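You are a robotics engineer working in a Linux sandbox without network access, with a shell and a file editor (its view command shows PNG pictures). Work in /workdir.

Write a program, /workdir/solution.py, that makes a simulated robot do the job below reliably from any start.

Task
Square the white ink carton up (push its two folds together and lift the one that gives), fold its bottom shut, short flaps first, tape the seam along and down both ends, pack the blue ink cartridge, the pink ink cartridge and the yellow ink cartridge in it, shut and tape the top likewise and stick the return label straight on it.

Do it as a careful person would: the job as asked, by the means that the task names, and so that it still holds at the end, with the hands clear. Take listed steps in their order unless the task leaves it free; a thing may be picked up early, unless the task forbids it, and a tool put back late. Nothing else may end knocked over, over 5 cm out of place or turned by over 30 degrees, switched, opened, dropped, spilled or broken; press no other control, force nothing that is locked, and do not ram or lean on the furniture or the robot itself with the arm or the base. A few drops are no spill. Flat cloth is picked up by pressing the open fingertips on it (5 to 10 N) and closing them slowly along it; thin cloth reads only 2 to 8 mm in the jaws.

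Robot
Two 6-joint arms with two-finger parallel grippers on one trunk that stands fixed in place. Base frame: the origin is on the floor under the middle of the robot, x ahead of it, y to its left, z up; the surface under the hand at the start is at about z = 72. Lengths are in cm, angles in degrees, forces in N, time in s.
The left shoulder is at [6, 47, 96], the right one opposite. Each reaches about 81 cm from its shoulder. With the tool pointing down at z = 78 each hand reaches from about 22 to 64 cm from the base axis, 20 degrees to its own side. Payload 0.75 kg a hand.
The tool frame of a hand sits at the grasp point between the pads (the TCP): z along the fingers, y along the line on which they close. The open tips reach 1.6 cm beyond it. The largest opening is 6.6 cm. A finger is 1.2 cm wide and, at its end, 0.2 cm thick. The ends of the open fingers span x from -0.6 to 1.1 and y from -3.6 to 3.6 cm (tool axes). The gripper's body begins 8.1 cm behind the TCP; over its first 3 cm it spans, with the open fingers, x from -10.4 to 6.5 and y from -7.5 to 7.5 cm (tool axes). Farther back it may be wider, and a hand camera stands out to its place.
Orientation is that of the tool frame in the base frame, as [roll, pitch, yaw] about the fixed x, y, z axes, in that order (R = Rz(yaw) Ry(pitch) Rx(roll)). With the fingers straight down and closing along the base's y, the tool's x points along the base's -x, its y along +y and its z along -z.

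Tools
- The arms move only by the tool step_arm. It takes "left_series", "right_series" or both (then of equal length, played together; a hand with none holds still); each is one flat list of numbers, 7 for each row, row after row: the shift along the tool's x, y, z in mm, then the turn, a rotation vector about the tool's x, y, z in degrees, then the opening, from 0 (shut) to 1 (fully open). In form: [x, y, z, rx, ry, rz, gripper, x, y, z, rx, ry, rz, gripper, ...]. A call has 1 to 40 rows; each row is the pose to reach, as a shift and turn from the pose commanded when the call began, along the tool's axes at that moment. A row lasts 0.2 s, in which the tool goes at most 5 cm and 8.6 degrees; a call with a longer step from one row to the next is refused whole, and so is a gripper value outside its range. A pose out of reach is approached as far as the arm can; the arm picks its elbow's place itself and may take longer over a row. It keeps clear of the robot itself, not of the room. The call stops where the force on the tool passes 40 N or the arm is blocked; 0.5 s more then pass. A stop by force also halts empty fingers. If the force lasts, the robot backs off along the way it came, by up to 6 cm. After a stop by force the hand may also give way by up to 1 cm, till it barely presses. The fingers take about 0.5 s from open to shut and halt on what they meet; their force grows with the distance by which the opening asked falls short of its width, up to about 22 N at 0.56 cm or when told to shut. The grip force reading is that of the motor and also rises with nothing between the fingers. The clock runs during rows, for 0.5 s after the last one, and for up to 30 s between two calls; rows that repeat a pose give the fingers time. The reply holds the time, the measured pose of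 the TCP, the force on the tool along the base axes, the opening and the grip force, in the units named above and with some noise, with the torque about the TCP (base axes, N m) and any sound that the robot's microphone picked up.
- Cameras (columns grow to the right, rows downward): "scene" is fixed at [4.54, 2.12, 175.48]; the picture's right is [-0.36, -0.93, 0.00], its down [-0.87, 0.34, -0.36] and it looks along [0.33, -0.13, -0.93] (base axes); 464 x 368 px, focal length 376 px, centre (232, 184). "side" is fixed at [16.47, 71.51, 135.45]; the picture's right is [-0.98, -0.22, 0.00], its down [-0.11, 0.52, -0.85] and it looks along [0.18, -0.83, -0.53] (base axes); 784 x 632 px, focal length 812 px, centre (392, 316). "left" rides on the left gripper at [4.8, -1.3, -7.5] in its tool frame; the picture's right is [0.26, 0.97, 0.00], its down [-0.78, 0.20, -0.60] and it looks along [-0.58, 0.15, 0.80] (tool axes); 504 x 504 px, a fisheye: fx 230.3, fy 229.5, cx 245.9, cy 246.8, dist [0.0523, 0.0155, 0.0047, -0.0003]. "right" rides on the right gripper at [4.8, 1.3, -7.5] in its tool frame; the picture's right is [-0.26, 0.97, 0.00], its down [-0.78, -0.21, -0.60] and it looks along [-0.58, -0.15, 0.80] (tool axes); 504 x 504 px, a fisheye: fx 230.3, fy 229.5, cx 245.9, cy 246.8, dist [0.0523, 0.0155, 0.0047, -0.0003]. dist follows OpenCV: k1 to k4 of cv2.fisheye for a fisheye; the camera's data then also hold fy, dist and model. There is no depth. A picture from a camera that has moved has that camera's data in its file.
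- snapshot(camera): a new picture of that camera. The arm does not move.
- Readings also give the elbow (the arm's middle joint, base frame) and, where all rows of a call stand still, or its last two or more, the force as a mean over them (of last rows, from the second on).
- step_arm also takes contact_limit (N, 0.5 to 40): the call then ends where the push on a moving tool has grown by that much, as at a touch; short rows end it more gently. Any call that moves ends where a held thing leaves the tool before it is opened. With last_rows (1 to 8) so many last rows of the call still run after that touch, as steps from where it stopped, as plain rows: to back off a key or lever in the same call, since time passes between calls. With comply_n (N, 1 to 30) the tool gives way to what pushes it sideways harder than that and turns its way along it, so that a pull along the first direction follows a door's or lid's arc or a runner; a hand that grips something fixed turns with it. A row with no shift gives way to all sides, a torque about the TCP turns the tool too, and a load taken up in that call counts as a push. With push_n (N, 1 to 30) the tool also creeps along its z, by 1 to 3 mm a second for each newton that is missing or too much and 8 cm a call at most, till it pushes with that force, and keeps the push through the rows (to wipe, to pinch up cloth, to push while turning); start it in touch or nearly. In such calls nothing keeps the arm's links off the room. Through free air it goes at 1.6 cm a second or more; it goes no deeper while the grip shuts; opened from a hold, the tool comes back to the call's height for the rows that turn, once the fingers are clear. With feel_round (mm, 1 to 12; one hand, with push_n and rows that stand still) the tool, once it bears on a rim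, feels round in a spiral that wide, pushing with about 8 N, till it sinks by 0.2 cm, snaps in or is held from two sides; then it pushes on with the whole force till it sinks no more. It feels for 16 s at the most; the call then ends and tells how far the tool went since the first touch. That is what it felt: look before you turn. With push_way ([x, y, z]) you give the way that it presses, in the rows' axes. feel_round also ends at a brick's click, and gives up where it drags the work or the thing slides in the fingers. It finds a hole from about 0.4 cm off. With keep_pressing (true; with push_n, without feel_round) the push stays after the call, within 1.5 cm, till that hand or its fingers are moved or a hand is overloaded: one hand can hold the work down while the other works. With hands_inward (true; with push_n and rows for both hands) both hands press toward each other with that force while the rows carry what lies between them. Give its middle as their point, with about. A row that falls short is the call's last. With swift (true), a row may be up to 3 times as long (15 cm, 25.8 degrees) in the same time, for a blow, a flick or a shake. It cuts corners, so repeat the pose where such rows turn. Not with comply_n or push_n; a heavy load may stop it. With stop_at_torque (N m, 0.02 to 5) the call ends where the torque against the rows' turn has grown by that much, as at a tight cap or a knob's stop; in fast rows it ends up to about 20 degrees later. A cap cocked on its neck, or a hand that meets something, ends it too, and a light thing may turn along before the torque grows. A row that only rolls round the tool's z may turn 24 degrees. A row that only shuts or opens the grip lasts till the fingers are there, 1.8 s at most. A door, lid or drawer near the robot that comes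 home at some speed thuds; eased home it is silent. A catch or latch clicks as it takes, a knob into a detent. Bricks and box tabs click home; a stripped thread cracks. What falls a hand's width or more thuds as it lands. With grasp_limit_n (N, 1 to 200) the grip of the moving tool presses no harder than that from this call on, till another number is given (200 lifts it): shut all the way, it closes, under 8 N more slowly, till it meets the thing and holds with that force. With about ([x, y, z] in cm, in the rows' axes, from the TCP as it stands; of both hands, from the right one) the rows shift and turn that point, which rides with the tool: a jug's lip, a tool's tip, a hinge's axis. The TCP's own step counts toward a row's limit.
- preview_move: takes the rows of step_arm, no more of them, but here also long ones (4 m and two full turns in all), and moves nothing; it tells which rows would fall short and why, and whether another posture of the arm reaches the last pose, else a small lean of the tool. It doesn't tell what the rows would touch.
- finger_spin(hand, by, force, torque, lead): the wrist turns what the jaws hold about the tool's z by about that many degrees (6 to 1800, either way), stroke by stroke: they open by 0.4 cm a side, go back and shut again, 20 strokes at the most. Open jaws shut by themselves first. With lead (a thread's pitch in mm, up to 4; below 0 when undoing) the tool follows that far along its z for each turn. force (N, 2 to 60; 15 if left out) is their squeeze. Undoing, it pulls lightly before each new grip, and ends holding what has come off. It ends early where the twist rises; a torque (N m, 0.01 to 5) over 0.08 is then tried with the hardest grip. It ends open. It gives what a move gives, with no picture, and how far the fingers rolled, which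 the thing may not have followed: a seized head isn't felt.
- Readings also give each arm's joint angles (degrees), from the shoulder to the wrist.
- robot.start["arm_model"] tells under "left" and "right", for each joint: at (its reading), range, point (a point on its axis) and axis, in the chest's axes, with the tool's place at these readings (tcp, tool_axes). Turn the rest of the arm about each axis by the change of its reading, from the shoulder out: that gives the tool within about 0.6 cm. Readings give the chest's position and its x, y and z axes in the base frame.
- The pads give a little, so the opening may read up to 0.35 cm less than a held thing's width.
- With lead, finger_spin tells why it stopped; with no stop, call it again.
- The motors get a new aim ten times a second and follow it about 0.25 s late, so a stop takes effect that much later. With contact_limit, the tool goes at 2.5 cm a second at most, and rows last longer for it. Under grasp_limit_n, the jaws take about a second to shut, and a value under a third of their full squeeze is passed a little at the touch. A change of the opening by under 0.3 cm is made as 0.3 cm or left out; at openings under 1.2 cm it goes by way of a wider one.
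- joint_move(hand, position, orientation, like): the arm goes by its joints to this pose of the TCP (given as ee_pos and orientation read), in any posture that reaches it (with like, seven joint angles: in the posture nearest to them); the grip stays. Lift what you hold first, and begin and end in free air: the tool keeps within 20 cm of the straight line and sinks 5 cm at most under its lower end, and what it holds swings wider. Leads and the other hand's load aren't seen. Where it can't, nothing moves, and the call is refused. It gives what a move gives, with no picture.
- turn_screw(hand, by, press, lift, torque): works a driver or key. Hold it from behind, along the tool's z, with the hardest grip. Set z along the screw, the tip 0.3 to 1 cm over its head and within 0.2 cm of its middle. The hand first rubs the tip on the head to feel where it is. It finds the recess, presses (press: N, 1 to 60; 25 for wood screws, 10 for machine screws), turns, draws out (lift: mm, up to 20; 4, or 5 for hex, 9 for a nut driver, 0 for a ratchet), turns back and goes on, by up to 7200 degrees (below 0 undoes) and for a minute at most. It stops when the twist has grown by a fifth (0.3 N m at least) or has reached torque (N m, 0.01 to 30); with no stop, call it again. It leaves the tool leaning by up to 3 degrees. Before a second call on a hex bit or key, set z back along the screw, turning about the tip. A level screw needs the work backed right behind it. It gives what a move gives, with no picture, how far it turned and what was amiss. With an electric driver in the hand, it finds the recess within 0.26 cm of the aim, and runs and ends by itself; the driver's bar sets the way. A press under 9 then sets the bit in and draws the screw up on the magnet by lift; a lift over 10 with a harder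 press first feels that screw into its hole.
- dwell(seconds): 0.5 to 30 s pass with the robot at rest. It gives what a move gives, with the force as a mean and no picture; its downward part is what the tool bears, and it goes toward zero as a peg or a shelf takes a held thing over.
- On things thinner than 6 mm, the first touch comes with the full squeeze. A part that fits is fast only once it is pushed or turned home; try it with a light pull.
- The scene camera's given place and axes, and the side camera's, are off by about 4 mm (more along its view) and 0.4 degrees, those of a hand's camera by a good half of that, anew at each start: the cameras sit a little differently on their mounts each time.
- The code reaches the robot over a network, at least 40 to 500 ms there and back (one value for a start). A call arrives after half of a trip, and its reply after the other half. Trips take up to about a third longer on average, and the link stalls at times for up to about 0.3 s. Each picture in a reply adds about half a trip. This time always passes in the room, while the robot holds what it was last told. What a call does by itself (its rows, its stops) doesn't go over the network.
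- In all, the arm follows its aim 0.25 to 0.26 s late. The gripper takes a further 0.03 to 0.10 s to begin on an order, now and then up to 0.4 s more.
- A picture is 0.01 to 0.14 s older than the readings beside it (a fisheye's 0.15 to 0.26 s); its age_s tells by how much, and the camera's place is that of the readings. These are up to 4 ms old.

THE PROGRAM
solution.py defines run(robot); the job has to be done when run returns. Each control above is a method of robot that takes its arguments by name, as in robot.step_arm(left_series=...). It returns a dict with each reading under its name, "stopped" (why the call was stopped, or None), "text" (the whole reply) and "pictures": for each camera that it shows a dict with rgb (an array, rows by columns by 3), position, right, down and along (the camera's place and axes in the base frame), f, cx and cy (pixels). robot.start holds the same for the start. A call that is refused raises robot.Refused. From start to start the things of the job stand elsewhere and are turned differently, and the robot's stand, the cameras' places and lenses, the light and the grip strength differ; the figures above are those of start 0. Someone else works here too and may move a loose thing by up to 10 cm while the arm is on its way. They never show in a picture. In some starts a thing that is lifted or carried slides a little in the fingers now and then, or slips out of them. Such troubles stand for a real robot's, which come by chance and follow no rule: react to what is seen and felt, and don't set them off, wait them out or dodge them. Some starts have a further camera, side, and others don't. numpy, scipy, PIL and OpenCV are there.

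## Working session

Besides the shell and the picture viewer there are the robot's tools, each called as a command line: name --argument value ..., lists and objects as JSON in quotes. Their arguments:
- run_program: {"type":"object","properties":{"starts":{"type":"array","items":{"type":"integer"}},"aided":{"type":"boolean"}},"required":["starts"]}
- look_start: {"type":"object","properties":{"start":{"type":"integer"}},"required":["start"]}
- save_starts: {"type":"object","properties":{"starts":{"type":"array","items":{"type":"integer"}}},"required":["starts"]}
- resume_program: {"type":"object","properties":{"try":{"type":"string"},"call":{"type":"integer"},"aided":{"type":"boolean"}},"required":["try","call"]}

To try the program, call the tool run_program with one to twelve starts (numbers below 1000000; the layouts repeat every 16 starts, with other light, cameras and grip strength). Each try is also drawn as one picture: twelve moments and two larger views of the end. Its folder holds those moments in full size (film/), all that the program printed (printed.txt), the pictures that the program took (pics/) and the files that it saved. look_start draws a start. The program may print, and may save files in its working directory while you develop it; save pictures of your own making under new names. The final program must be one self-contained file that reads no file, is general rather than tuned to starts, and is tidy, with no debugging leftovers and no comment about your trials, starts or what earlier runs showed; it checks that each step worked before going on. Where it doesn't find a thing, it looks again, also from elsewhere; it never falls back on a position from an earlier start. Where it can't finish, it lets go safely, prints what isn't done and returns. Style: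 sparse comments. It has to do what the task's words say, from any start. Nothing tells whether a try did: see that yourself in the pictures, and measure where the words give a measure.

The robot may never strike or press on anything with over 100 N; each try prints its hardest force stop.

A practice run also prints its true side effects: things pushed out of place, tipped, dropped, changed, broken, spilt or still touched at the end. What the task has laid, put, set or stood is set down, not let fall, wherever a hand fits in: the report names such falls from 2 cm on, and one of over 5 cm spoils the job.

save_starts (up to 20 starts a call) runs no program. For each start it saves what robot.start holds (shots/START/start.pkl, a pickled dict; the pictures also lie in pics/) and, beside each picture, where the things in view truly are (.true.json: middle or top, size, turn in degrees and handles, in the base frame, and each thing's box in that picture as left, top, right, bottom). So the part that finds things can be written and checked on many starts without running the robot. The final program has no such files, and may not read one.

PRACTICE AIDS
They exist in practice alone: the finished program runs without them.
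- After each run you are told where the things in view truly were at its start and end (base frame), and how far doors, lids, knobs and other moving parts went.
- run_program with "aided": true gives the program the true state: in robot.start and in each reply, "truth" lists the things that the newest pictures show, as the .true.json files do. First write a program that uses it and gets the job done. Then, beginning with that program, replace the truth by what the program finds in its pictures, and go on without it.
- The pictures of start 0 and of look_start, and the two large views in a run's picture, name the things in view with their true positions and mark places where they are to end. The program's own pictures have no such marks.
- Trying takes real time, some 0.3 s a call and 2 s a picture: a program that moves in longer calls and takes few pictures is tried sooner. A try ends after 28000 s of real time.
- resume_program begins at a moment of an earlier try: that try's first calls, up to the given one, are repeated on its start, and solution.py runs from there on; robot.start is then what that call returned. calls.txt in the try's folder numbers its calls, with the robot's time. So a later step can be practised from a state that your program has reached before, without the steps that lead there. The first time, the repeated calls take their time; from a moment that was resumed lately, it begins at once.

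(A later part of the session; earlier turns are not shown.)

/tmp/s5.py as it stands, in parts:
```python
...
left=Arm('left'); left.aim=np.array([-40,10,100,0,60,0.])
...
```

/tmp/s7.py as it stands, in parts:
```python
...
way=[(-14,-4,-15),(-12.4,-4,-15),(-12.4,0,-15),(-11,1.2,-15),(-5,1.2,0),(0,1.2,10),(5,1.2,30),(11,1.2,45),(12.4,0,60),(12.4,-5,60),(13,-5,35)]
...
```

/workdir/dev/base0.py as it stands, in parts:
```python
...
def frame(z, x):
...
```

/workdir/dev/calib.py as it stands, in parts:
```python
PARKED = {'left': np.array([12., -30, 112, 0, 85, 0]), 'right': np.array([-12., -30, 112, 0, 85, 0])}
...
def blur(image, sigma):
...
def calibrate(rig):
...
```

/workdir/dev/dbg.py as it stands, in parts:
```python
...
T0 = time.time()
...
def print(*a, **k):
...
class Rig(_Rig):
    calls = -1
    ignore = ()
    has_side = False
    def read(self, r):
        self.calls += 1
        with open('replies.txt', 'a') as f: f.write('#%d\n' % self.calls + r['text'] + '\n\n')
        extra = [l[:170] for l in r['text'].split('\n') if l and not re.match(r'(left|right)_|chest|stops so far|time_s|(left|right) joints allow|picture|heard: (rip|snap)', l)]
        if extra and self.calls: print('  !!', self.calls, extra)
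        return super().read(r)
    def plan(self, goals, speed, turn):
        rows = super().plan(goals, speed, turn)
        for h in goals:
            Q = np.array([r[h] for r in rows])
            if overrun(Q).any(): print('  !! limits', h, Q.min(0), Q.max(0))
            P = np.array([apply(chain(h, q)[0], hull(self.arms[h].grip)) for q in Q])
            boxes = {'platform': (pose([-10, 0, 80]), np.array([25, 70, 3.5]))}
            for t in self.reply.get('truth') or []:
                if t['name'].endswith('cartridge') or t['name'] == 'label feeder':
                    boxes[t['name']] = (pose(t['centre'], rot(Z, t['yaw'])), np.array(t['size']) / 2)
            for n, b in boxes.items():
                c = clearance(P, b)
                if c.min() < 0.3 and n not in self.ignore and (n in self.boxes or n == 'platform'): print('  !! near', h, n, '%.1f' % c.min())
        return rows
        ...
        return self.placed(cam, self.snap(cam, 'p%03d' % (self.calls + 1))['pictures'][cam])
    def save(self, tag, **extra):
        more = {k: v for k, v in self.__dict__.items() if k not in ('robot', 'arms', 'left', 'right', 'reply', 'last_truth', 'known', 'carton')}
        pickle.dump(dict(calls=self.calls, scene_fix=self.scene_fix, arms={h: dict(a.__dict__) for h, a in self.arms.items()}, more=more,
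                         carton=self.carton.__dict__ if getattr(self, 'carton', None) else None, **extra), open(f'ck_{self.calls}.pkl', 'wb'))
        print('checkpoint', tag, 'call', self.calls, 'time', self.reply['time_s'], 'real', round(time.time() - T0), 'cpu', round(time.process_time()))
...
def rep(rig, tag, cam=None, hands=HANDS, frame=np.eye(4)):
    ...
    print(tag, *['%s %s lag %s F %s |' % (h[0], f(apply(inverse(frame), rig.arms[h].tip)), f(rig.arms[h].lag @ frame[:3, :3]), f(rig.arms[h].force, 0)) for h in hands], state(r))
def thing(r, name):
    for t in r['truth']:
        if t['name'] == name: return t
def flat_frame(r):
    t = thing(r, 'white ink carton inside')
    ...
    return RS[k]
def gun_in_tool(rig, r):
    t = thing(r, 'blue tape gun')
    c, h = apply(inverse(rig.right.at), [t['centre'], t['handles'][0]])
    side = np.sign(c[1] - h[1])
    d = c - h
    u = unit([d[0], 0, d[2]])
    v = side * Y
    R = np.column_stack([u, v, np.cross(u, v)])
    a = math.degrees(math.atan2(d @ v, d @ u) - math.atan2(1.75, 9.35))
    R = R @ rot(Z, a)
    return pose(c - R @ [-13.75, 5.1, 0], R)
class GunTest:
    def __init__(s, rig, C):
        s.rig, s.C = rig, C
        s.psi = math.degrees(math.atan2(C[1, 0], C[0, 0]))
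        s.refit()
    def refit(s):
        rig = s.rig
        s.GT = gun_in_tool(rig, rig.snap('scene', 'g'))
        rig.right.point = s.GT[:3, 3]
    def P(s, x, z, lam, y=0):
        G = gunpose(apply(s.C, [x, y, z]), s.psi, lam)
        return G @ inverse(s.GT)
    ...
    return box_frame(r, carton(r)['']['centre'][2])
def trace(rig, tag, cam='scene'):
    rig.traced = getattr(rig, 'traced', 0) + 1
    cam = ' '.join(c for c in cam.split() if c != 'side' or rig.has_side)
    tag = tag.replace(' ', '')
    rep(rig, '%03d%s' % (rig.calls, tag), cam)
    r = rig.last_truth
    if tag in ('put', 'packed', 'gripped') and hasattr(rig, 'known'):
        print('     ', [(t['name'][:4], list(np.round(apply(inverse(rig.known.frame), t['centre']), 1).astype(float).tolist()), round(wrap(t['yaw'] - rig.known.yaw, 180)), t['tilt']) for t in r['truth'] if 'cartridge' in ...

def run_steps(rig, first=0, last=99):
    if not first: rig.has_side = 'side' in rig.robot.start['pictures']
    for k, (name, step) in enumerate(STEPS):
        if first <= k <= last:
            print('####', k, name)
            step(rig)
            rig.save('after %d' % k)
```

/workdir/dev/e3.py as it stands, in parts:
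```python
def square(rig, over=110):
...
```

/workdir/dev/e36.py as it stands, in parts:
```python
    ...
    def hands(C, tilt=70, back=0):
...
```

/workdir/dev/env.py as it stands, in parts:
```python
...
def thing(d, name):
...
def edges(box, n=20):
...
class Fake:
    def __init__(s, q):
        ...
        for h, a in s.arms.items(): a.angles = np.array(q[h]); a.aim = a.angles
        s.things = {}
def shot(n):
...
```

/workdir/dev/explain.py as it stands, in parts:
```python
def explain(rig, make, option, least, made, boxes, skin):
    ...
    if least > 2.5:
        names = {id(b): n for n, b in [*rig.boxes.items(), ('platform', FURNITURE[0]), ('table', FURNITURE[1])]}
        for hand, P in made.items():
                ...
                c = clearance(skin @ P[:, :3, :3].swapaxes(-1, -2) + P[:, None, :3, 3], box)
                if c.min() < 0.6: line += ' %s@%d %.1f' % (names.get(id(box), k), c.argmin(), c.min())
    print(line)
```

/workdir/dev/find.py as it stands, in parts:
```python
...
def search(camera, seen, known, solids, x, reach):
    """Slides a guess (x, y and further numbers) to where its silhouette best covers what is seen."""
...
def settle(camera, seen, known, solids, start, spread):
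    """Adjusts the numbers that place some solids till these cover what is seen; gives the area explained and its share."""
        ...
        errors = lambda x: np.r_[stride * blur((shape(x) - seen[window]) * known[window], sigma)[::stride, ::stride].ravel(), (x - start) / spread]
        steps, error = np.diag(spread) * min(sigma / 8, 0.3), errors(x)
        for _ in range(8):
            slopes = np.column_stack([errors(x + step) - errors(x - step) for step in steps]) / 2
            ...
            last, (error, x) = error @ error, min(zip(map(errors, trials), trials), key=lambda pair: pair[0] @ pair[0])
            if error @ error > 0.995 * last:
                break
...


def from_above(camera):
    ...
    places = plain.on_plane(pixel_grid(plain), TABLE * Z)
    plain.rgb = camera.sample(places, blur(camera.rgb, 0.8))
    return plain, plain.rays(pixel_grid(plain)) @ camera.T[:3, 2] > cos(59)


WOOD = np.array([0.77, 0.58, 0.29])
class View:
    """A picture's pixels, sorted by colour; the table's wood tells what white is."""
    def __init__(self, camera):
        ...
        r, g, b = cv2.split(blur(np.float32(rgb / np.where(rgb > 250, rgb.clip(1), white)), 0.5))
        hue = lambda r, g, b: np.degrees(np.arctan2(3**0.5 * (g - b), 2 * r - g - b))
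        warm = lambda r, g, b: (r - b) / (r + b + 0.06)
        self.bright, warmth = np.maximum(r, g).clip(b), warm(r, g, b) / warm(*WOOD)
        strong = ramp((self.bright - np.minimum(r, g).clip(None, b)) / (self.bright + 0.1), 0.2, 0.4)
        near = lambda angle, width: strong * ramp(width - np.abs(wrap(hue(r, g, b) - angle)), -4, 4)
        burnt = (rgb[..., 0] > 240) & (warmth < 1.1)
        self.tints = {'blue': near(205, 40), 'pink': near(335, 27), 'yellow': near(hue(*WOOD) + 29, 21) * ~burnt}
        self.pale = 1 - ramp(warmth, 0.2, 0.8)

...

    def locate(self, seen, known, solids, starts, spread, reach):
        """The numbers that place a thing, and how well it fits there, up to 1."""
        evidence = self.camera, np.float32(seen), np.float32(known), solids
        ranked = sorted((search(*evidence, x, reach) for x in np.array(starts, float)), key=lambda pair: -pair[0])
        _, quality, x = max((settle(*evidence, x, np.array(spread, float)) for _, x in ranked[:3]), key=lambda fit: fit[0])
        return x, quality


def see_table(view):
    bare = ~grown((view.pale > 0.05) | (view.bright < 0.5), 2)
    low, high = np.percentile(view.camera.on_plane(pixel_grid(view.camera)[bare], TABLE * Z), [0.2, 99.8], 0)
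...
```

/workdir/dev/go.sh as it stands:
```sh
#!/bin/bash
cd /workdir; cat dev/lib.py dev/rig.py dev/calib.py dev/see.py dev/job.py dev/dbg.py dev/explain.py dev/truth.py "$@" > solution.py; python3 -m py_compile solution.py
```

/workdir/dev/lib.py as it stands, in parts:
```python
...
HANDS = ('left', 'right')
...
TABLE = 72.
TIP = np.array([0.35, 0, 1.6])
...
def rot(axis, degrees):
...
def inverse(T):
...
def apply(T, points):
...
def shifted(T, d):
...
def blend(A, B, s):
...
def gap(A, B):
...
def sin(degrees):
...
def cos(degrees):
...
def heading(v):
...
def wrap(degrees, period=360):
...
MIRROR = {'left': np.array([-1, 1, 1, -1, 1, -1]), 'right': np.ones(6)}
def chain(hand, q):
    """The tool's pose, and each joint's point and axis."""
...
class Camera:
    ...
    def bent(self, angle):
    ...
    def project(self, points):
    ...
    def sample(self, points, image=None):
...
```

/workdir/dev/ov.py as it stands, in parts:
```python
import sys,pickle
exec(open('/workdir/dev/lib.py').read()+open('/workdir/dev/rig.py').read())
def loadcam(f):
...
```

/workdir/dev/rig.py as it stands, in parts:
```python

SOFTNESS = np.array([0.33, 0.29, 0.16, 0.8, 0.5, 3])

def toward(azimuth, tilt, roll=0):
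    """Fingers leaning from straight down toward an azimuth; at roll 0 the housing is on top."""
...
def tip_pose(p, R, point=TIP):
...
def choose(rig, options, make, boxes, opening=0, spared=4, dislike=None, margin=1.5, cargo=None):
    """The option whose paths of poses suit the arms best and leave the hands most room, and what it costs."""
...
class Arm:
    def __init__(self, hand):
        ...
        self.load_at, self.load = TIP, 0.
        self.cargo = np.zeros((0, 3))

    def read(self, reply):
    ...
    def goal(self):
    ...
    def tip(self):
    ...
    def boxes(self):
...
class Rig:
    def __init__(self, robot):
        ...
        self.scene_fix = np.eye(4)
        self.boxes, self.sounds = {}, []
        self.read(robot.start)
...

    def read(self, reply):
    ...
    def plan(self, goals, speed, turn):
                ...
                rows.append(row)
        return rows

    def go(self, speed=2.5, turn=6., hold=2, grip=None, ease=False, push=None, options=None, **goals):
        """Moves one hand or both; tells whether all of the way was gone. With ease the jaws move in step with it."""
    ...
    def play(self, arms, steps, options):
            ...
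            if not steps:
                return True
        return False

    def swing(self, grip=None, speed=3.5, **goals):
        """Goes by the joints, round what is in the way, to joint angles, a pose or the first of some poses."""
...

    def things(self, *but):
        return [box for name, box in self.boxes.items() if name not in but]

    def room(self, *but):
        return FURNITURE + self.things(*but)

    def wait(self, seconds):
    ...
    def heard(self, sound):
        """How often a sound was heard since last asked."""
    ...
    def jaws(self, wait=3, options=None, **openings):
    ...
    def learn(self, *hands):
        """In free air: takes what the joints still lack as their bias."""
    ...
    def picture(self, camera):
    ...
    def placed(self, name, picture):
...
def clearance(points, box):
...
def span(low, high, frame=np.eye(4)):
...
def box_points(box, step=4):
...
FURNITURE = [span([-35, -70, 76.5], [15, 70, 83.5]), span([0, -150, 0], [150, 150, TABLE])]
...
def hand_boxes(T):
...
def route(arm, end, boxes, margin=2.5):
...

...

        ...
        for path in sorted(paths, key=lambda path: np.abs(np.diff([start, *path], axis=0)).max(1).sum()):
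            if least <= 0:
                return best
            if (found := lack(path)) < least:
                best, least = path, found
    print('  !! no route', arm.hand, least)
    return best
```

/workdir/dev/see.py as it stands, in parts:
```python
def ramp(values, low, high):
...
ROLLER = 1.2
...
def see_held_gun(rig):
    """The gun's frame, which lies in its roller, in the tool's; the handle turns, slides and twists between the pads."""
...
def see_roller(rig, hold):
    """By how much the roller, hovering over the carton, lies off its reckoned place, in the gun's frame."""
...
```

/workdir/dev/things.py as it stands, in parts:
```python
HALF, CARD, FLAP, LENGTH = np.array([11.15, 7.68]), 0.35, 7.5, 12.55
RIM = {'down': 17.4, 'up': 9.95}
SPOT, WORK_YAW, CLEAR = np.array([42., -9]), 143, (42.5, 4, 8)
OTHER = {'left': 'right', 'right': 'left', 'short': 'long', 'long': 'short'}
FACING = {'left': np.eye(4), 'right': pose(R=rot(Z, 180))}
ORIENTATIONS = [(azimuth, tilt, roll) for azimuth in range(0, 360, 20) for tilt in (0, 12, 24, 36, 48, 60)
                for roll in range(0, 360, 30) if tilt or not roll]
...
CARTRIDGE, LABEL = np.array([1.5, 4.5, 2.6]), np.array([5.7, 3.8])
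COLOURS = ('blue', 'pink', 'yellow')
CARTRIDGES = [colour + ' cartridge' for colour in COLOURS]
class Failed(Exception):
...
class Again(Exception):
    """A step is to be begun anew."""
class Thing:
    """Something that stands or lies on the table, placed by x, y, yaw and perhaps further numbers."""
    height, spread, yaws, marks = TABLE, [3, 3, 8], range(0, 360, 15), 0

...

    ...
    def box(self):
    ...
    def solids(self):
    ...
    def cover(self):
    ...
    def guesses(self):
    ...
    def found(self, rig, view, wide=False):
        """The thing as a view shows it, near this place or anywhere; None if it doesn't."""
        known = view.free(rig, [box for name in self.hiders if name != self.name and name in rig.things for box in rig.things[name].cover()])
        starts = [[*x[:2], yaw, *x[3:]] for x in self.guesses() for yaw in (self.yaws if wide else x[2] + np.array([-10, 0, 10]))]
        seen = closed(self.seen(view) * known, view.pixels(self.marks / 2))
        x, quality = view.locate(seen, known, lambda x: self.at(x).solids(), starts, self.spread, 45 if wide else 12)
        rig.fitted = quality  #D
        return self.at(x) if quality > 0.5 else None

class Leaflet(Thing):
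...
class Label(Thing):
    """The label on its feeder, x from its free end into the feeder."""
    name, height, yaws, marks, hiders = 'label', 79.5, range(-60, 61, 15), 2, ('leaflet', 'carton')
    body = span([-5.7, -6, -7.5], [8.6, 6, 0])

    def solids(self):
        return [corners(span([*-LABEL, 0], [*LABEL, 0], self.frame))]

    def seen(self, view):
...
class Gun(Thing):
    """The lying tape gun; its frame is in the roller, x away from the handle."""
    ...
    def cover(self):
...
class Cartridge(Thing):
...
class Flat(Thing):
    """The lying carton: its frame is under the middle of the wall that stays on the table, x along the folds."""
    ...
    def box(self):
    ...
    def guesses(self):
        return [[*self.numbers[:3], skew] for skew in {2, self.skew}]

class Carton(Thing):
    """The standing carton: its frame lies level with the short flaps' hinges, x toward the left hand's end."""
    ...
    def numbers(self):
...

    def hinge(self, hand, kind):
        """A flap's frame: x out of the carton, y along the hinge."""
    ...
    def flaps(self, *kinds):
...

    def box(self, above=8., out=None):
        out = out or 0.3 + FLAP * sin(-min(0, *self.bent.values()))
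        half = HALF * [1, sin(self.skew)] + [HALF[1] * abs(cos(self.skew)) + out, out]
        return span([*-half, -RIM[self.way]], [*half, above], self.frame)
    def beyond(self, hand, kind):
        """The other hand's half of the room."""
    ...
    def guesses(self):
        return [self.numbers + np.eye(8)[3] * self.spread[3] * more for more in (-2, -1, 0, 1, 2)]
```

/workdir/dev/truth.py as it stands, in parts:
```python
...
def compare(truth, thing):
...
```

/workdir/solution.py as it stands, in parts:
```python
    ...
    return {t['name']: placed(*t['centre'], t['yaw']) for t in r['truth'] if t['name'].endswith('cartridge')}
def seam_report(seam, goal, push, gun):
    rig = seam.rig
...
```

View /tmp/a.png

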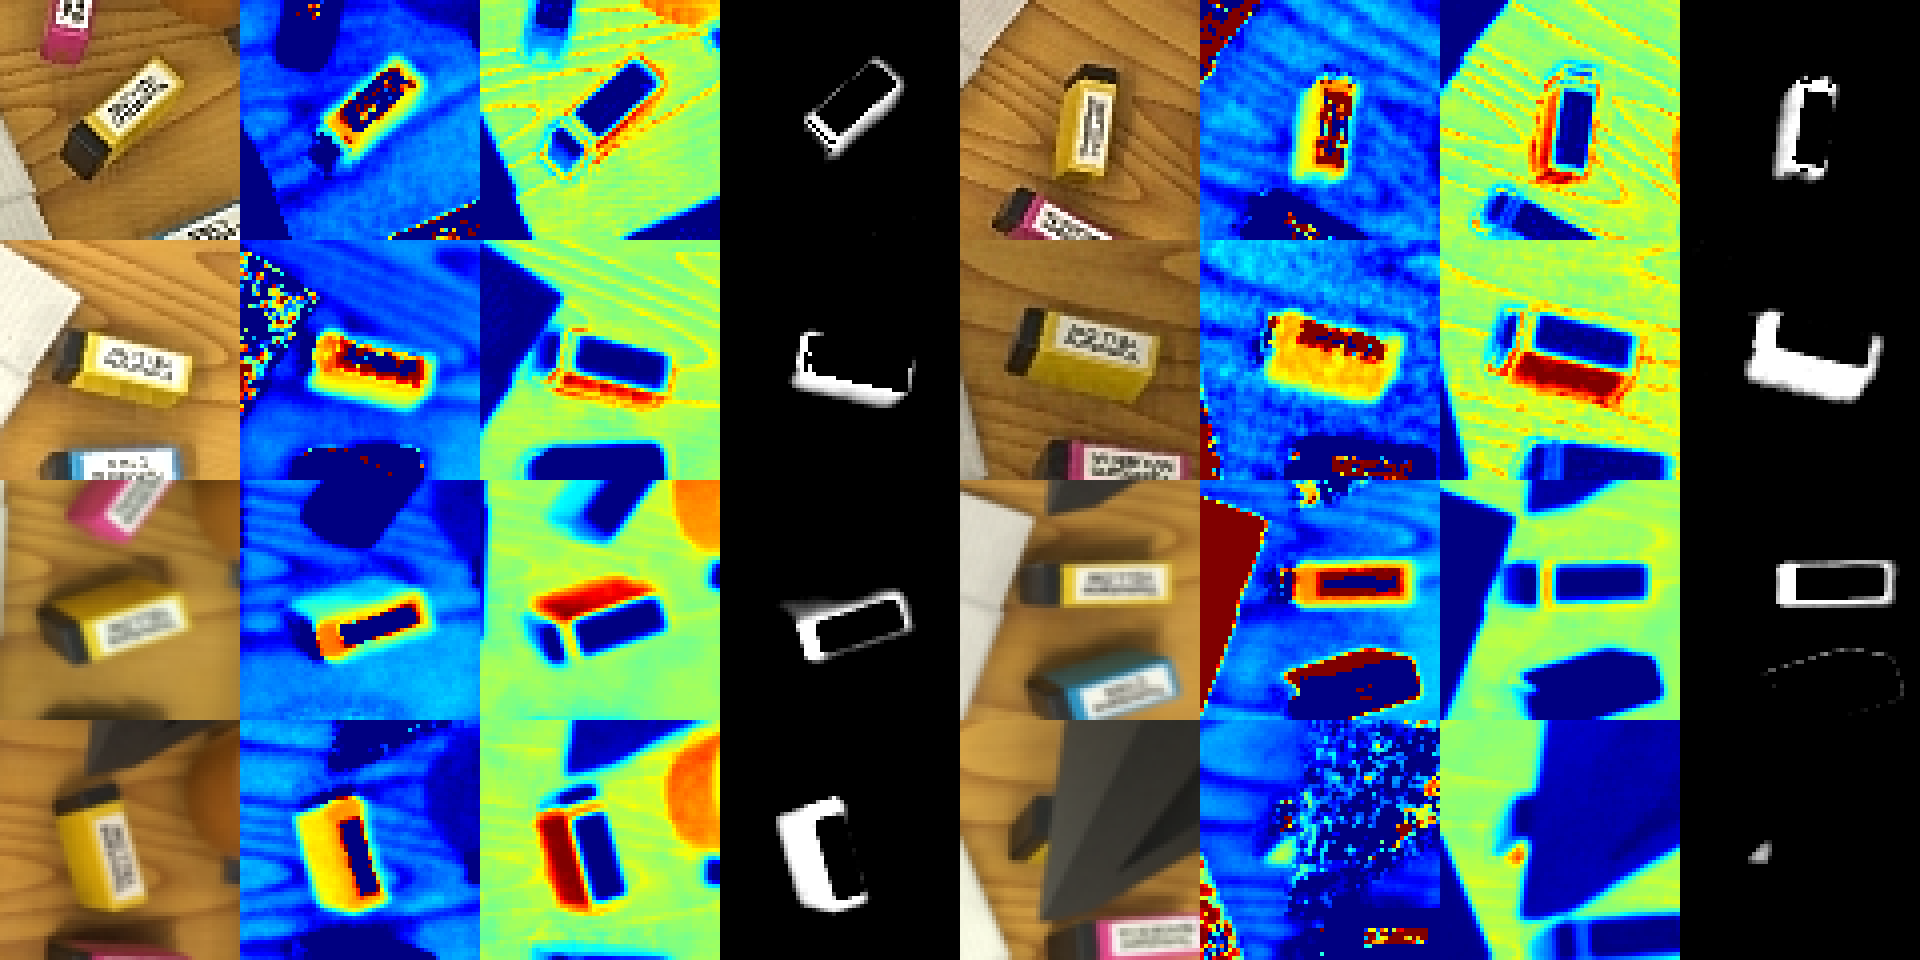

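```bash
cd /workdir; cp dev/job.py dev/job_mid.py; python3 - <<'E'
s=open('dev/find.py').read()
s=s.replace("""        near = lambda angle, width: strong * ramp(width - np.abs(wrap(hue(r, g, b) - angle)), -4, 4)
""","""        near = lambda angle, width: strong * ramp(width - np.abs(wrap(hue(r, g, b) - angle)), -3, 3)
""")
s=s.replace("near(hue(*WOOD) + 29, 21) * ~burnt","near(65 - 12 * (warmth - 1).clip(0), 21) * ~burnt")
s=s.replace("""        hue = lambda r, g, b: np.degrees(np.arctan2(3**0.5 * (g - b), 2 * r - g - b))
        warm = lambda r, g, b: (r - b) / (r + b + 0.06)
        self.bright, warmth = np.maximum(r, g).clip(b), warm(r, g, b) / warm(*WOOD)
""","""        hue, warmth = np.degrees(np.arctan2(3**0.5 * (g - b), 2 * r - g - b)), (r - b) / (r + b + 0.06) / 0.43
        self.bright = np.maximum(r, g).clip(b)
""").replace("wrap(hue(r, g, b) - angle)","wrap(hue - angle)")
a=s.index("    def locate("); b=s.index("def see_table")
s=s[:a]+'''    def locate(self, seen, known, solids, starts, spread, reach):
        """The numbers that place a thing, and how well it fits there, up to 1; the first start is kept if it does about as well."""
        evidence, starts = (self.camera, np.float32(seen), np.float32(known), solids), np.array(starts, float)
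        ranked = sorted((search(*evidence, x, reach) for x in starts), key=lambda pair: -pair[0])
        fits = [settle(*evidence, x, np.array(spread, float)) for x in (starts[0], *[x for _, x in ranked[:3]])]
        _, quality, x = max(fits, key=lambda fit: fit[0] * (1.04 if fit is fits[0] else 1))
        return x, quality


'''+s[b:]
open('dev/find.py','w').write(s)

r=open('dev/rig.py').read()
r=r.replace("self.boxes, self.sounds = {}, []","self.things, self.sounds = {}, []")
r=r.replace('''    def things(self, *but):
        return [box for name, box in self.boxes.items() if name not in but]

    def room(self, *but):
        return FURNITURE + self.things(*but)
''','''    def boxes(self, *but):
        return [thing.box() for name, thing in self.things.items() if name not in but]

    def room(self, *but):
        return FURNITURE + self.boxes(*but)
''')
r=r.replace("""    print('  !! no route', arm.hand, least)""","""    print('  !! no route', arm.hand, least)  #D""")
r=r.replace("""            if least <= 0:
                return best
            if (found""","""            if least <= 0:
                return best
            if (found""")
open('dev/rig.py','w').write(r)

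t=open('dev/things.py').read()
t=t.replace("x[2] + np.array([-10, 0, 10])","x[2] + np.array([0, -10, 10])").replace("for more in (-2, -1, 0, 1, 2)","for more in (0, -1, 1, -2, 2)").replace("for skew in {2, self.skew}]","for skew in (self.skew, 2, 35)]")
t=t.replace('''    def box(self, above=8., out=None):
        out = out or 0.3 + FLAP * sin(-min(0, *self.bent.values()))
''','''    def box(self, flaps=True):
        out = 0.3 + flaps * FLAP * sin(-min(0, *self.bent.values()))
        above = flaps * (1 + FLAP * cos(min(90, *map(abs, self.bent.values()))))
''')
t=t.replace('''    def hinge(self, hand, kind):''','''    def bend(self, **angles):
        self.bent.update({(hand, kind): angle for hand in HANDS for kind, angle in angles.items()})

    def hinge(self, hand, kind):''')
t=t.replace("        rig.fitted = quality  #D\n","        self.quality = rig.fitted = quality  #D\n")
t+='''

LOOKOUTS = [np.array([waist, -8, 92, 0, 88, roll]) for waist, roll in ((20, 0), (45, 90), (0, -90))]


def views(rig):
    """Views of the table: with the arms out of the way, then from the hands."""
    rig.swing(**PARKED)
    yield View(rig.picture('scene'))
    for angles in LOOKOUTS:
        rig.swing(**{hand: angles * MIRROR[hand] for hand in HANDS})
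        yield from (View(rig.picture(hand)) for hand in HANDS)


def find(rig, *guesses):
    """Looks for a thing, which may be as any of the guesses has it, and notes where the others are now."""
    name = guesses[0].name
    rig.things[name] = guesses[0]
    for view in views(rig):
        others = [thing for thing in rig.things.values() if thing.name != name and view.camera.name == 'scene']
        for other in others if name != 'carton' else ():
            rig.things[other.name] = other.found(rig, view) or other
        for wide, guess in itertools.product((False, True), guesses):
            if thing := guess.found(rig, view, wide):
                rig.things[name] = thing
                for other in others if name == 'carton' else ():
                    rig.things[other.name] = other.found(rig, view) or other
                report(rig, 'find', thing, guess, wide)  #D
                return thing
            print('  !! not found', name, view.camera.name, wide, rig.fitted)  #D
    raise Failed(f'the {name} is not to be seen')


def apart(a, b):
    return np.linalg.norm(a.numbers[:2] - b.numbers[:2]) > 1.3 or abs(wrap(a.numbers[2] - b.numbers[2], 180)) > 8


def confirm(rig, thing, camera='scene'):
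    """Makes sure that a thing was not moved while the hands were on their way."""
    doubted, rig.doubted = rig.doubted, None
    if not doubted or doubted.name != thing.name or apart(doubted, thing):
        seen = thing.found(rig, View(rig.picture(camera)))
        report(rig, 'confirm', seen, thing, camera)  #D
        if not seen or apart(seen, thing):
            rig.doubted, rig.things[thing.name] = thing, seen or thing
            raise Again(f'the {thing.name} has moved')


def survey(rig):
    if not (calibrate(rig) or calibrate(rig)):
        raise Failed('the arms and cameras do not agree')
    view = next(views(rig))
    rig.table, middle = see_table(view), (45, 0, 0)
    for guess in (Leaflet(95, 0, 0), Flat(*middle), Label(50, 30, 0), Gun(60, -40, 0), *[Cartridge(colour, 45, -25, 0) for colour in COLOURS]):
        rig.things[guess.name] = guess.found(rig, view, wide=True) or find(rig, guess)
        report(rig, 'survey', rig.things[guess.name], guess, '')  #D
'''
open('dev/things.py','w').write(t)
s=open('dev/find.py').read()
s=s.replace("    plain.rgb = camera.sample(places, blur(camera.rgb, 0.8))\n","    plain.name, plain.rgb = camera.name, camera.sample(places, blur(camera.rgb, 0.8))\n")
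open('dev/find.py','w').write(s)
r=open('dev/rig.py').read()
r=r.replace("self.things, self.sounds = {}, []","self.things, self.sounds, self.doubted = {}, [], None")
open('dev/rig.py','w').write(r)
E
python3 /tmp/t.py; python3 - <<'E'
exec(open('/workdir/dev/env.py').read())
for a in LOOKOUTS: print(chain('right',a)[0][:3,3], chain('right',a)[0][:3,2])
print(chain('right',PARKED['right'])[0][:3,3])
E
grep -n "boxes\|rig.carton\|see_\|bent\|Carton(\|Flat(\|\.box(\|things" dev/job.py
```

```text
0  lea 0.87  car 0.95 0.1,-0.0,0.1,-0.1 lab 1.00 0.2,0.0,-0.5 gun 0.73 0.2,0.3,1.1 blu 0.97 0.0,-0.2,0.3 pin 0.80 0.1,-0.1,-3.2 yel 0.91 0.1,-0.3,-1.0 3.3s
3  lea 0.86  car 0.95 0.0,-0.3,-0.3,1.4 lab 1.00 0.2,-0.3,-1.9 gun 0.68 -0.2,-0.4,-0.0 blu 0.91 -0.0,-0.7,-1.1 pin 0.76 -0.1,-0.5,0.3 yel 0.86 -0.2,-0.3,2.9 3.2s
9  lea 0.89  car 0.96 -0.6,0.1,-0.0,3.9 lab 1.01 -0.6,0.3,-1.5 gun 0.64 -0.4,-0.0,-0.2 blu 0.87 -0.3,-0.3,0.3 pin 0.83 -0.5,0.0,1.2 yel 0.86 -0.7,-0.0,-1.8 3.3s
15  lea 0.91  car 0.95 0.3,0.1,0.1,0.6 lab 1.00 0.3,0.1,-179.4 gun 0.70 0.5,0.3,0.9 blu 0.83 0.6,-0.5,-0.6 pin 0.75 0.4,-0.1,-0.5 yel 0.93 0.2,-0.2,-1.7 3.2s
[ 38.27 -35.26 109.9 ] [ 0.13  0.05 -0.99]
[ 30.28 -22.72 109.9 ] [ 0.1   0.1  -0.99]
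[ 40.34 -47.   109.9 ] [ 0.14  0.   -0.99]
[ 29.83 -52.06 109.68]
17:    rim = apply(inverse(flat.frame), box_points(flat.box(), 2))
18:    room = lambda frame: min(clearance(apply(frame, rim), box) for box in rig.things('carton'))
45:    return Flat(*way[-1][:2, 3], heading(way[-1][:3, 0]))
85:    return Flat(*flat.frame[:2, 3], heading(flat.frame[:3, 0]), 33)
121:    return Carton(SPOT[0], -5, 90 + option[3], 'down', 45)
158:    return Carton(*carton.middle, line - diagonal_heading(diagonal), carton.way)
162:    flat = see_flat(rig, draw_clear(rig, see_flat(rig, None)))
165:            flat = see_flat(rig, squeeze(rig, flat, force))
167:    carton = see_carton(rig, stand(rig, flat))
171:        carton = see_carton(rig, overbend(rig, carton, angle))
175:    rig.carton = carton
180:    carton = rig.carton = see_carton(rig, rig.carton)
214:    rig.carton = steer(rig, see_carton(rig, Carton(*end[:2, 3], heading(end[:3, 0]), 'up', 180 - carton.skew)))
225:            end = Carton(*SPOT, carton.yaw + part * turn, carton.way).frame
237:        carton = see_carton(rig, Carton(*SPOT, carton.yaw + option[1] * turn, carton.way, carton.skew))
241:def fingertip(rig, hand, points, boxes, allowed, spared=2.4):
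248:    option, _ = choose(rig, [o for o in ORIENTATIONS if allowed(toward(*o)[:, 2])], along, boxes, spared=spared,
258:        boxes = [*rig.room('carton'), carton.beyond(hand, kind), carton.box(0), *carton.flaps(OTHER[kind])]
259:        return fingertip(rig, hand, [points[0] + 5 * Z, *points, points[-1] + 4 * Z, points[-1] + 10 * Z], boxes, lambda z: z[2] < -0.9)
267:    carton.bent[kind] = -0.55 * angle
268:    rig.boxes['carton'] = carton.box()
274:    start = carton.bent[kind]
280:        boxes = [*rig.room('carton'), carton.box(0, 0.2), *carton.flaps('long' if kind == 'short' else None)]
281:        boxes += [carton.beyond(hand, kind)] if len(hands) > 1 else hand_boxes(rig.arms[OTHER[hand]].goal)
282:        return fingertip(rig, hand, [points[0] + 5 * Z, *points[1:]], boxes, lambda z: z @ hinge[:3, 0] < (0.55 if start else 0.2) * z[2])
307:    option, _ = choose(rig, options, stages, [*rig.room('carton'), *carton.flaps('long'), *hand_boxes(rig.arms[OTHER[hand]].goal)], 1,
340:    left_out = list(see_cartridges(rig))
343:        found = see_cartridges(rig)
347:        walls = [carton.wall(hand, kind) for hand in HANDS for kind in carton.bent] + carton.flaps(*carton.bent)
365:        del rig.boxes[name]
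404:    gun = see_gun(rig)
410:    del rig.boxes['gun']
413:    hold = see_held_gun(rig)
427:    rig.boxes['gun'] = span([-29.5, -1.2, -2.9], [1.2, 11.3, 2.9], gun)
429:    see_gun(rig)
438:        self.hold = see_held_gun(rig)
446:        hold = see_held_gun(self.rig)
447:        self.fix = see_roller(self.rig, hold)
456:            gun = inverse(self.frame) @ self.rig.right.at @ see_held_gun(self.rig) @ pose(self.fix)
484:    rig.boxes['carton'] = carton.box(1)
523:    carton = see_carton(rig, rig.carton)
524:    label = see_label(rig)
583:    rig.carton = steer(rig, see_carton(rig, rig.carton))
584:    shut(rig, rig.carton)
588:    carton = rig.carton = see_carton(rig, rig.carton)
598:        splay(rig, rig.carton, kind, angle)
599:    rig.carton = see_carton(rig, rig.carton)
601:    pack(rig, rig.carton)
606:    see_room(rig)
609:STEPS = [('find the things', survey), ('square the carton up', square_up), ('fold its bottom shut', close), ('tape its bottom', seal),
```

```bash
cd /workdir; python3 - <<'E'
s=open('dev/find.py').read()
s=s.replace("""        steps, error = np.diag(spread) * min(sigma / 8, 0.3), errors(x)
""","""        travel = [np.abs(camera.project(np.vstack(solids(x + step))) - pixels).max() for step in np.diag(spread)]
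        steps, error = np.diag(spread * sigma / np.maximum(travel, sigma)), errors(x)
""").replace("0.995 * last","0.998 * last")
open('dev/find.py','w').write(s)
t=open('dev/things.py').read()
t=t.replace("""    body = span([-5.7, -6, -7.5], [8.6, 6, 0])
""","""    body = span([-5.7, -6, -7.5], [8.6, 6, 0])

    def at(self, numbers):
        return Label(*numbers[:2], wrap(numbers[2], 180))
""")
t=t.replace("""for name in self.hiders if name != self.name and name in rig.things for box""","""for name in set(self.hiders) & set(rig.things) - {self.name, rig.held} for box""")
t=t.replace("""        others = [thing for thing in rig.things.values() if thing.name != name and view.camera.name == 'scene']
        for other in others if name != 'carton' else ():
            rig.things[other.name] = other.found(rig, view) or other
        for wide, guess in itertools.product((False, True), guesses):
            if thing := guess.found(rig, view, wide):
                rig.things[name] = thing
                for other in others if name == 'carton' else ():
                    rig.things[other.name] = other.found(rig, view) or other
""","""        for wide, guess in itertools.product((False, True), guesses):
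            if thing := guess.found(rig, view, wide):
                rig.things[name], thing.view = thing, view
                for other in rig.things.values() if view.camera.name == 'scene' else ():
                    rig.things[other.name] = other is not thing and other.found(rig, view) or other
""")
t=t.replace('''def survey(rig):''','''def approach(rig, thing, opening, camera='scene', **paths):
    rig.swing(**paths, grip={hand: opening for hand in paths})
    rig.learn(*paths)
    confirm(rig, thing, camera)


def survey(rig):''')
t+="    return True\n"
open('dev/things.py','w').write(t)
r=open('dev/rig.py').read()
r=r.replace("self.things, self.sounds, self.doubted = {}, [], None","self.things, self.held, self.doubted = {}, None, None\n        self.sounds, self.count = [], collections.Counter()")
r=r.replace("if name not in but]","if name not in (*but, self.held)]")
open('dev/rig.py','w').write(r)
l=open('dev/lib.py').read()
if 'collections' not in l: open('dev/lib.py','w').write('import collections\n'+l)
E
cat > dev/job.py <<'E'


def on_flap(hinge, angle, radius, off=0.35, along=0.):
    return apply(hinge, rot(Y, -angle) @ [off, along, radius])


def both(function):
    return {hand: function(hand) for hand in HANDS}


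def series(stages):
    return both(lambda hand: [stage[hand] for stage in stages])


def clear_way(rig, flat):
    """Frames through which the flat carton can slide to where both folds are in reach."""
    rim = apply(inverse(flat.frame), box_points(flat.box(), 2))
    room = lambda frame: min(clearance(apply(frame, rim), box) for box in rig.boxes('carton'))
    frames = lambda x, y, yaw, first: [flat.frame, shifted(flat.frame, first * Y), placed(x, y, TABLE, yaw)]

    def dislike(x, y, yaw, first):
        A, B, C = frames(x, y, yaw, first)
        crowded = max(0, 1.5 - min(room(blend(B, C, s)) for s in np.linspace(0.15, 1, 6))) + max(0, 3 - room(C)) / 3
        return 3 * crowded + (2 * abs(x - CLEAR[0]) + abs(y - CLEAR[1]) + abs(yaw - CLEAR[2]) / 3 + abs(first) / 2) / 4

    return frames(*min(itertools.product((41, 42.5, 44), range(0, 9, 2), (0, 4, 8), (0, 2, -2)), key=lambda place: dislike(*place)))


def draw(rig, flat, way):
    """Slides the flat carton with a hand pressing on either end."""

    def path(hand, y, height):
        def pressing(*orientation):
            tool = lambda frame, z: frame @ tip_pose([-1, y, height + z], toward(*orientation))
            return {hand: [tool(way[0], 9), *[tool(frame, 0) for frame in way], tool(way[-1], 9)]}

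        return pressing(*choose(rig, itertools.product(range(0, 360, 20), (5, 14), (0, 180)), pressing, rig.room('carton'), 0.5)[0])[hand]

    paths = {'left': path('left', 8, 0.8), 'right': path('right', -22.5, 1.1)}
    to = lambda *numbers: both(lambda hand: [paths[hand][k] for k in numbers])
    approach(rig, flat, 0.5, **paths)
    rig.go(**to(1), speed=1.2, hold=0)
    rig.go(**to(1), push=both(lambda hand: -5 * Z), hold=1)
    rig.go(**to(2, 3), speed=0.8, turn=2, hold=2)
    trace(rig, 'drawn')
    rig.go(**to(3), push=both(lambda hand: 0 * Z), hold=0)
    rig.go(**to(4), hold=0)
    rig.things['carton'] = Flat(*way[-1][:2, 3], heading(way[-1][:3, 0]))


def squeeze(rig, flat):
    """Pushes the folds together and lifts the right one with the pad of a finger."""
    left_fold = lambda out, up: [-3, 11.3 + out, up]
    right_fold = lambda skew, out, up: flat.rise(skew) + [-3, -11.1 - out, up - 0.65]

    def stop(lean, roll):
        places = [(1.3, 12, 25), (1.3, 2, 25), (1.3, 0.15, 25), *[(0, 0.15, tilt) for tilt in (25, 25, 28, 33, 36)], (0.5, 13, 36)]
        return {'left': [flat.frame @ tip_pose(left_fold(out, up), rot(Y, -lean) @ toward(-90, tilt, roll)) for out, up, tilt in places]}

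    def lifter(lean, roll):
        places = [(2, 1.2, 12, 17), (2, 1.2, 2, 17), (2, 1.2, 0, 17), (2, 0, 0, 17), (22, 0, 0, 17), (40, 0, 0, 22), (60, 0, -0.3, 25),
                  (78, 0, -0.6, 25), (40, 3, 8, 22)]
        return {'right': [flat.frame @ tip_pose(right_fold(*place), rot(Y, -lean) @ toward(90, tilt, roll), TIP - 3.3 * sin(roll) * Y)
                          for *place, tilt in places]}

    path = {}
    for make, opening in ((stop, 0), (lifter, 1)):
        option, _ = choose(rig, itertools.product((0, 10, 20), (90, -90)), make, rig.room('carton'), opening, dislike=lambda lean, roll: lean / 50)
        path.update(make(*option))
    to = lambda *numbers: both(lambda hand: [path[hand][k] for k in numbers])
    inward = lambda force: {'left': -force * flat.frame[:3, 1] - 4 * Z, 'right': force * flat.frame[:3, 1]}
    rig.swing(**path, grip={'left': 0, 'right': 1})
    confirm(rig, flat)
    rig.go(**to(1), speed=1.5)
    rig.learn(*HANDS)
    rig.go(**to(2, 3), speed=0.5, hold=1)
    trace(rig, 'touch', 'side scene')
    rig.go(**to(3), push=inward(9), hold=1)
    trace(rig, 'pinched')
    rig.go(**to(4), speed=0.5, hold=1)
    trace(rig, 'lifted', 'side scene')
    force = min(36, 26 + 5 * rig.count['squeezes'])
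    rig.count['squeezes'] += 1
    for part in (0.7, 0.85, 1):
        rig.go(**to(4), push=inward(part * force), hold=1)
        trace(rig, 'squeezed')
    rig.go(**to(5), push=inward(5), speed=0.6, hold=1)
    trace(rig, 'a40')
    rig.go(**to(6, 7), push=inward(1), speed=0.8, hold=8)
    trace(rig, 'a80', 'side scene')
    rig.go(**to(6, 5), push=inward(0), speed=1, hold=0)
    rig.go(**to(8), push=both(lambda hand: 0 * Z), speed=1.5, hold=0)
    rig.things['carton'] = flat.at([*flat.numbers[:3], 33])


def stand(rig, flat):
    """Lifts the half open carton by its upper flap and stands it on end."""
    pinch = flat.rise() * [0, 0.5, 1] + [2.3 - LENGTH, 0, -0.15]
    start = apply(flat.frame, pinch)

    def stages(slant, dip, roll, turn):
        tool = lambda p, pitch, frame=flat.frame: tip_pose(p, frame[:3, :3] @ rot(Y, pitch) @ toward(slant, 90, roll))
        height = lambda pitch: (2 * LENGTH - 2.3) * sin(pitch) + pinch[2] * (cos(pitch) - 1)
        end = placed(SPOT[0], -5, TABLE + 2 * LENGTH - 2.3, turn)
        hang = apply(end, [5.5, 0, 2.5])
        return {'right': [tool(start + 9 * Z - 4.5 * flat.frame[:3, 0], dip), tool(start + Z - 4.5 * flat.frame[:3, 0], dip),
                          tool(start, dip), tool(start + [0.5, 0, 0.6 * height(dip)], dip),
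                          tool(start + [0.8, 0, height(dip) + 1.2], dip), tool([start[0] + 1, start[1], hang[2] - 2], dip + 10),
                          tool((start + hang) / 2 * [1, 1, 0] + (hang[2] + 1.5) * Z, 60, blend(flat.frame, end, 0.5)),
                          tool(hang, 90, end), tool(hang - 3.1 * Z, 90, end), tool(hang + 4 * Z, 90, end)]}

    option, _ = choose(rig, itertools.product(range(-10, 51, 10), (20, 26, 32, 38), (90, -90), range(-20, 31, 10)), stages, rig.room('carton'), 0.9,
                       dislike=lambda slant, dip, roll, turn: abs(slant) / 100 + dip / 50 + abs(20 - turn) / 50)
    path = stages(*option)['right']
    approach(rig, flat, 0.9, right=path)
    rig.go(right=path[1:3], speed=1, hold=1)
    trace(rig, 'astride', 'side scene')
    rig.go(right=path[3], speed=0.6, grip={'right': 0.3}, ease=True, hold=0)
    rig.go(right=path[4], speed=0.6, grip={'right': 0}, ease=True)
    trace(rig, 'pinched', 'side scene')
    rig.go(right=path[5:8], speed=1.5, turn=4)
    rig.learn('right')
    trace(rig, 'hang', 'side scene')
    rig.go(right=path[8], speed=0.5)
    trace(rig, 'down')
    rig.jaws(right=0.5)
    rig.go(right=path[9], hold=0)
    rig.things['carton'] = Carton('down', SPOT[0], -5, 90 + option[3], 45)


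def corner_grips(frame, diagonal, skew, depth, tilt, slant=0, roll=0, back=0.):
    """Both hands with their open jaws astride opposite upright edges, so far below the frame."""
    half = (skew if diagonal > 0 else 180 - skew) / 2
    edge = placed(*HALF[0] * X + diagonal * HALF[1] * rot(Z, skew) @ X - depth * Z, diagonal * half)
    point = [CARD / 2 / sin(half) - 3.3 * cos(half) * cos(slant), 3.3 * sin(half)**2 / cos(half) * sin(slant), 0]
    grip = edge @ tip_pose(point + (back + 0.55 * cos(tilt)) * rot(Z, slant) @ X, toward(180 + slant, tilt, roll))
    return both(lambda hand: frame @ FACING[hand] @ grip)


def diagonal_heading(diagonal, skew=90):
    return heading(HALF[0] * X + diagonal * HALF[1] * rot(Z, skew) @ X)


def overbend(rig, carton):
    """Pushes two upright edges toward each other, past square, so that the walls spring back to square."""
    diagonal = 1 if carton.skew < 91 else -1
    angle = 171 - carton.skew if diagonal < 0 else min(152, rig.count['bent'] + 1.5 * (91 - carton.skew)) if rig.count['bent'] else 137
    skews = [*np.linspace(carton.skew, angle, 5), (angle + 90) / 2, 90 - 4 * diagonal]
    opening = lambda skew: min(1, sin((skew if diagonal > 0 else 180 - skew) / 2))
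    line = carton.yaw + diagonal_heading(diagonal, carton.skew)

    def stages(tilt, slant):
        grips = lambda skew, back=0: corner_grips(placed(*carton.frame[:3, 3], line - diagonal_heading(diagonal, skew)),
                                                  diagonal, skew, 4.5, tilt, slant, back=back)
        return series([grips(carton.skew, 6), *map(grips, skews), grips(skews[-1], 5)])

    option, _ = choose(rig, itertools.product((55, 65, 75), (0, -10, 10, -20, 20)), stages, rig.room('carton'), 0.8,
                       dislike=lambda tilt, slant: abs(slant) / 20)
    path = stages(*option)
    approach(rig, carton, opening(carton.skew) + 0.1, **path)
    for k, skew in enumerate(skews, 1):
        rig.go(**both(lambda hand: path[hand][k]), grip=both(lambda hand: opening(skew)), ease=True, speed=0.7, turn=3, hold=7 * (k == 5))
        trace(rig, 'skew%d' % skew)
    rig.go(**both(lambda hand: path[hand][-1]), hold=0)
    rig.count['bent'] = max(angle, rig.count['bent'])
    rig.things['carton'] = carton.at([*carton.middle, line - diagonal_heading(diagonal), 90])


def square_up(rig):
    carton = find(rig, rig.things['carton'], Flat(*SPOT, 0, 35))
    if isinstance(carton, Carton):
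        return abs(carton.skew - 91) < 4.5 or overbend(rig, carton)
    if carton.skew > 18:
        return stand(rig, carton)
    way = clear_way(rig, carton)
    return squeeze(rig, carton) if max(np.divide(gap(way[0], way[-1]), [2, 6])) < 1 else draw(rig, carton, way)


def flip(rig, carton):
    """Turns the carton over about a diagonal, clamped between both hands."""
    depth, line = 4.75, carton.yaw + diagonal_heading(-1, carton.skew)
    start = carton.frame @ pose(-depth * Z)

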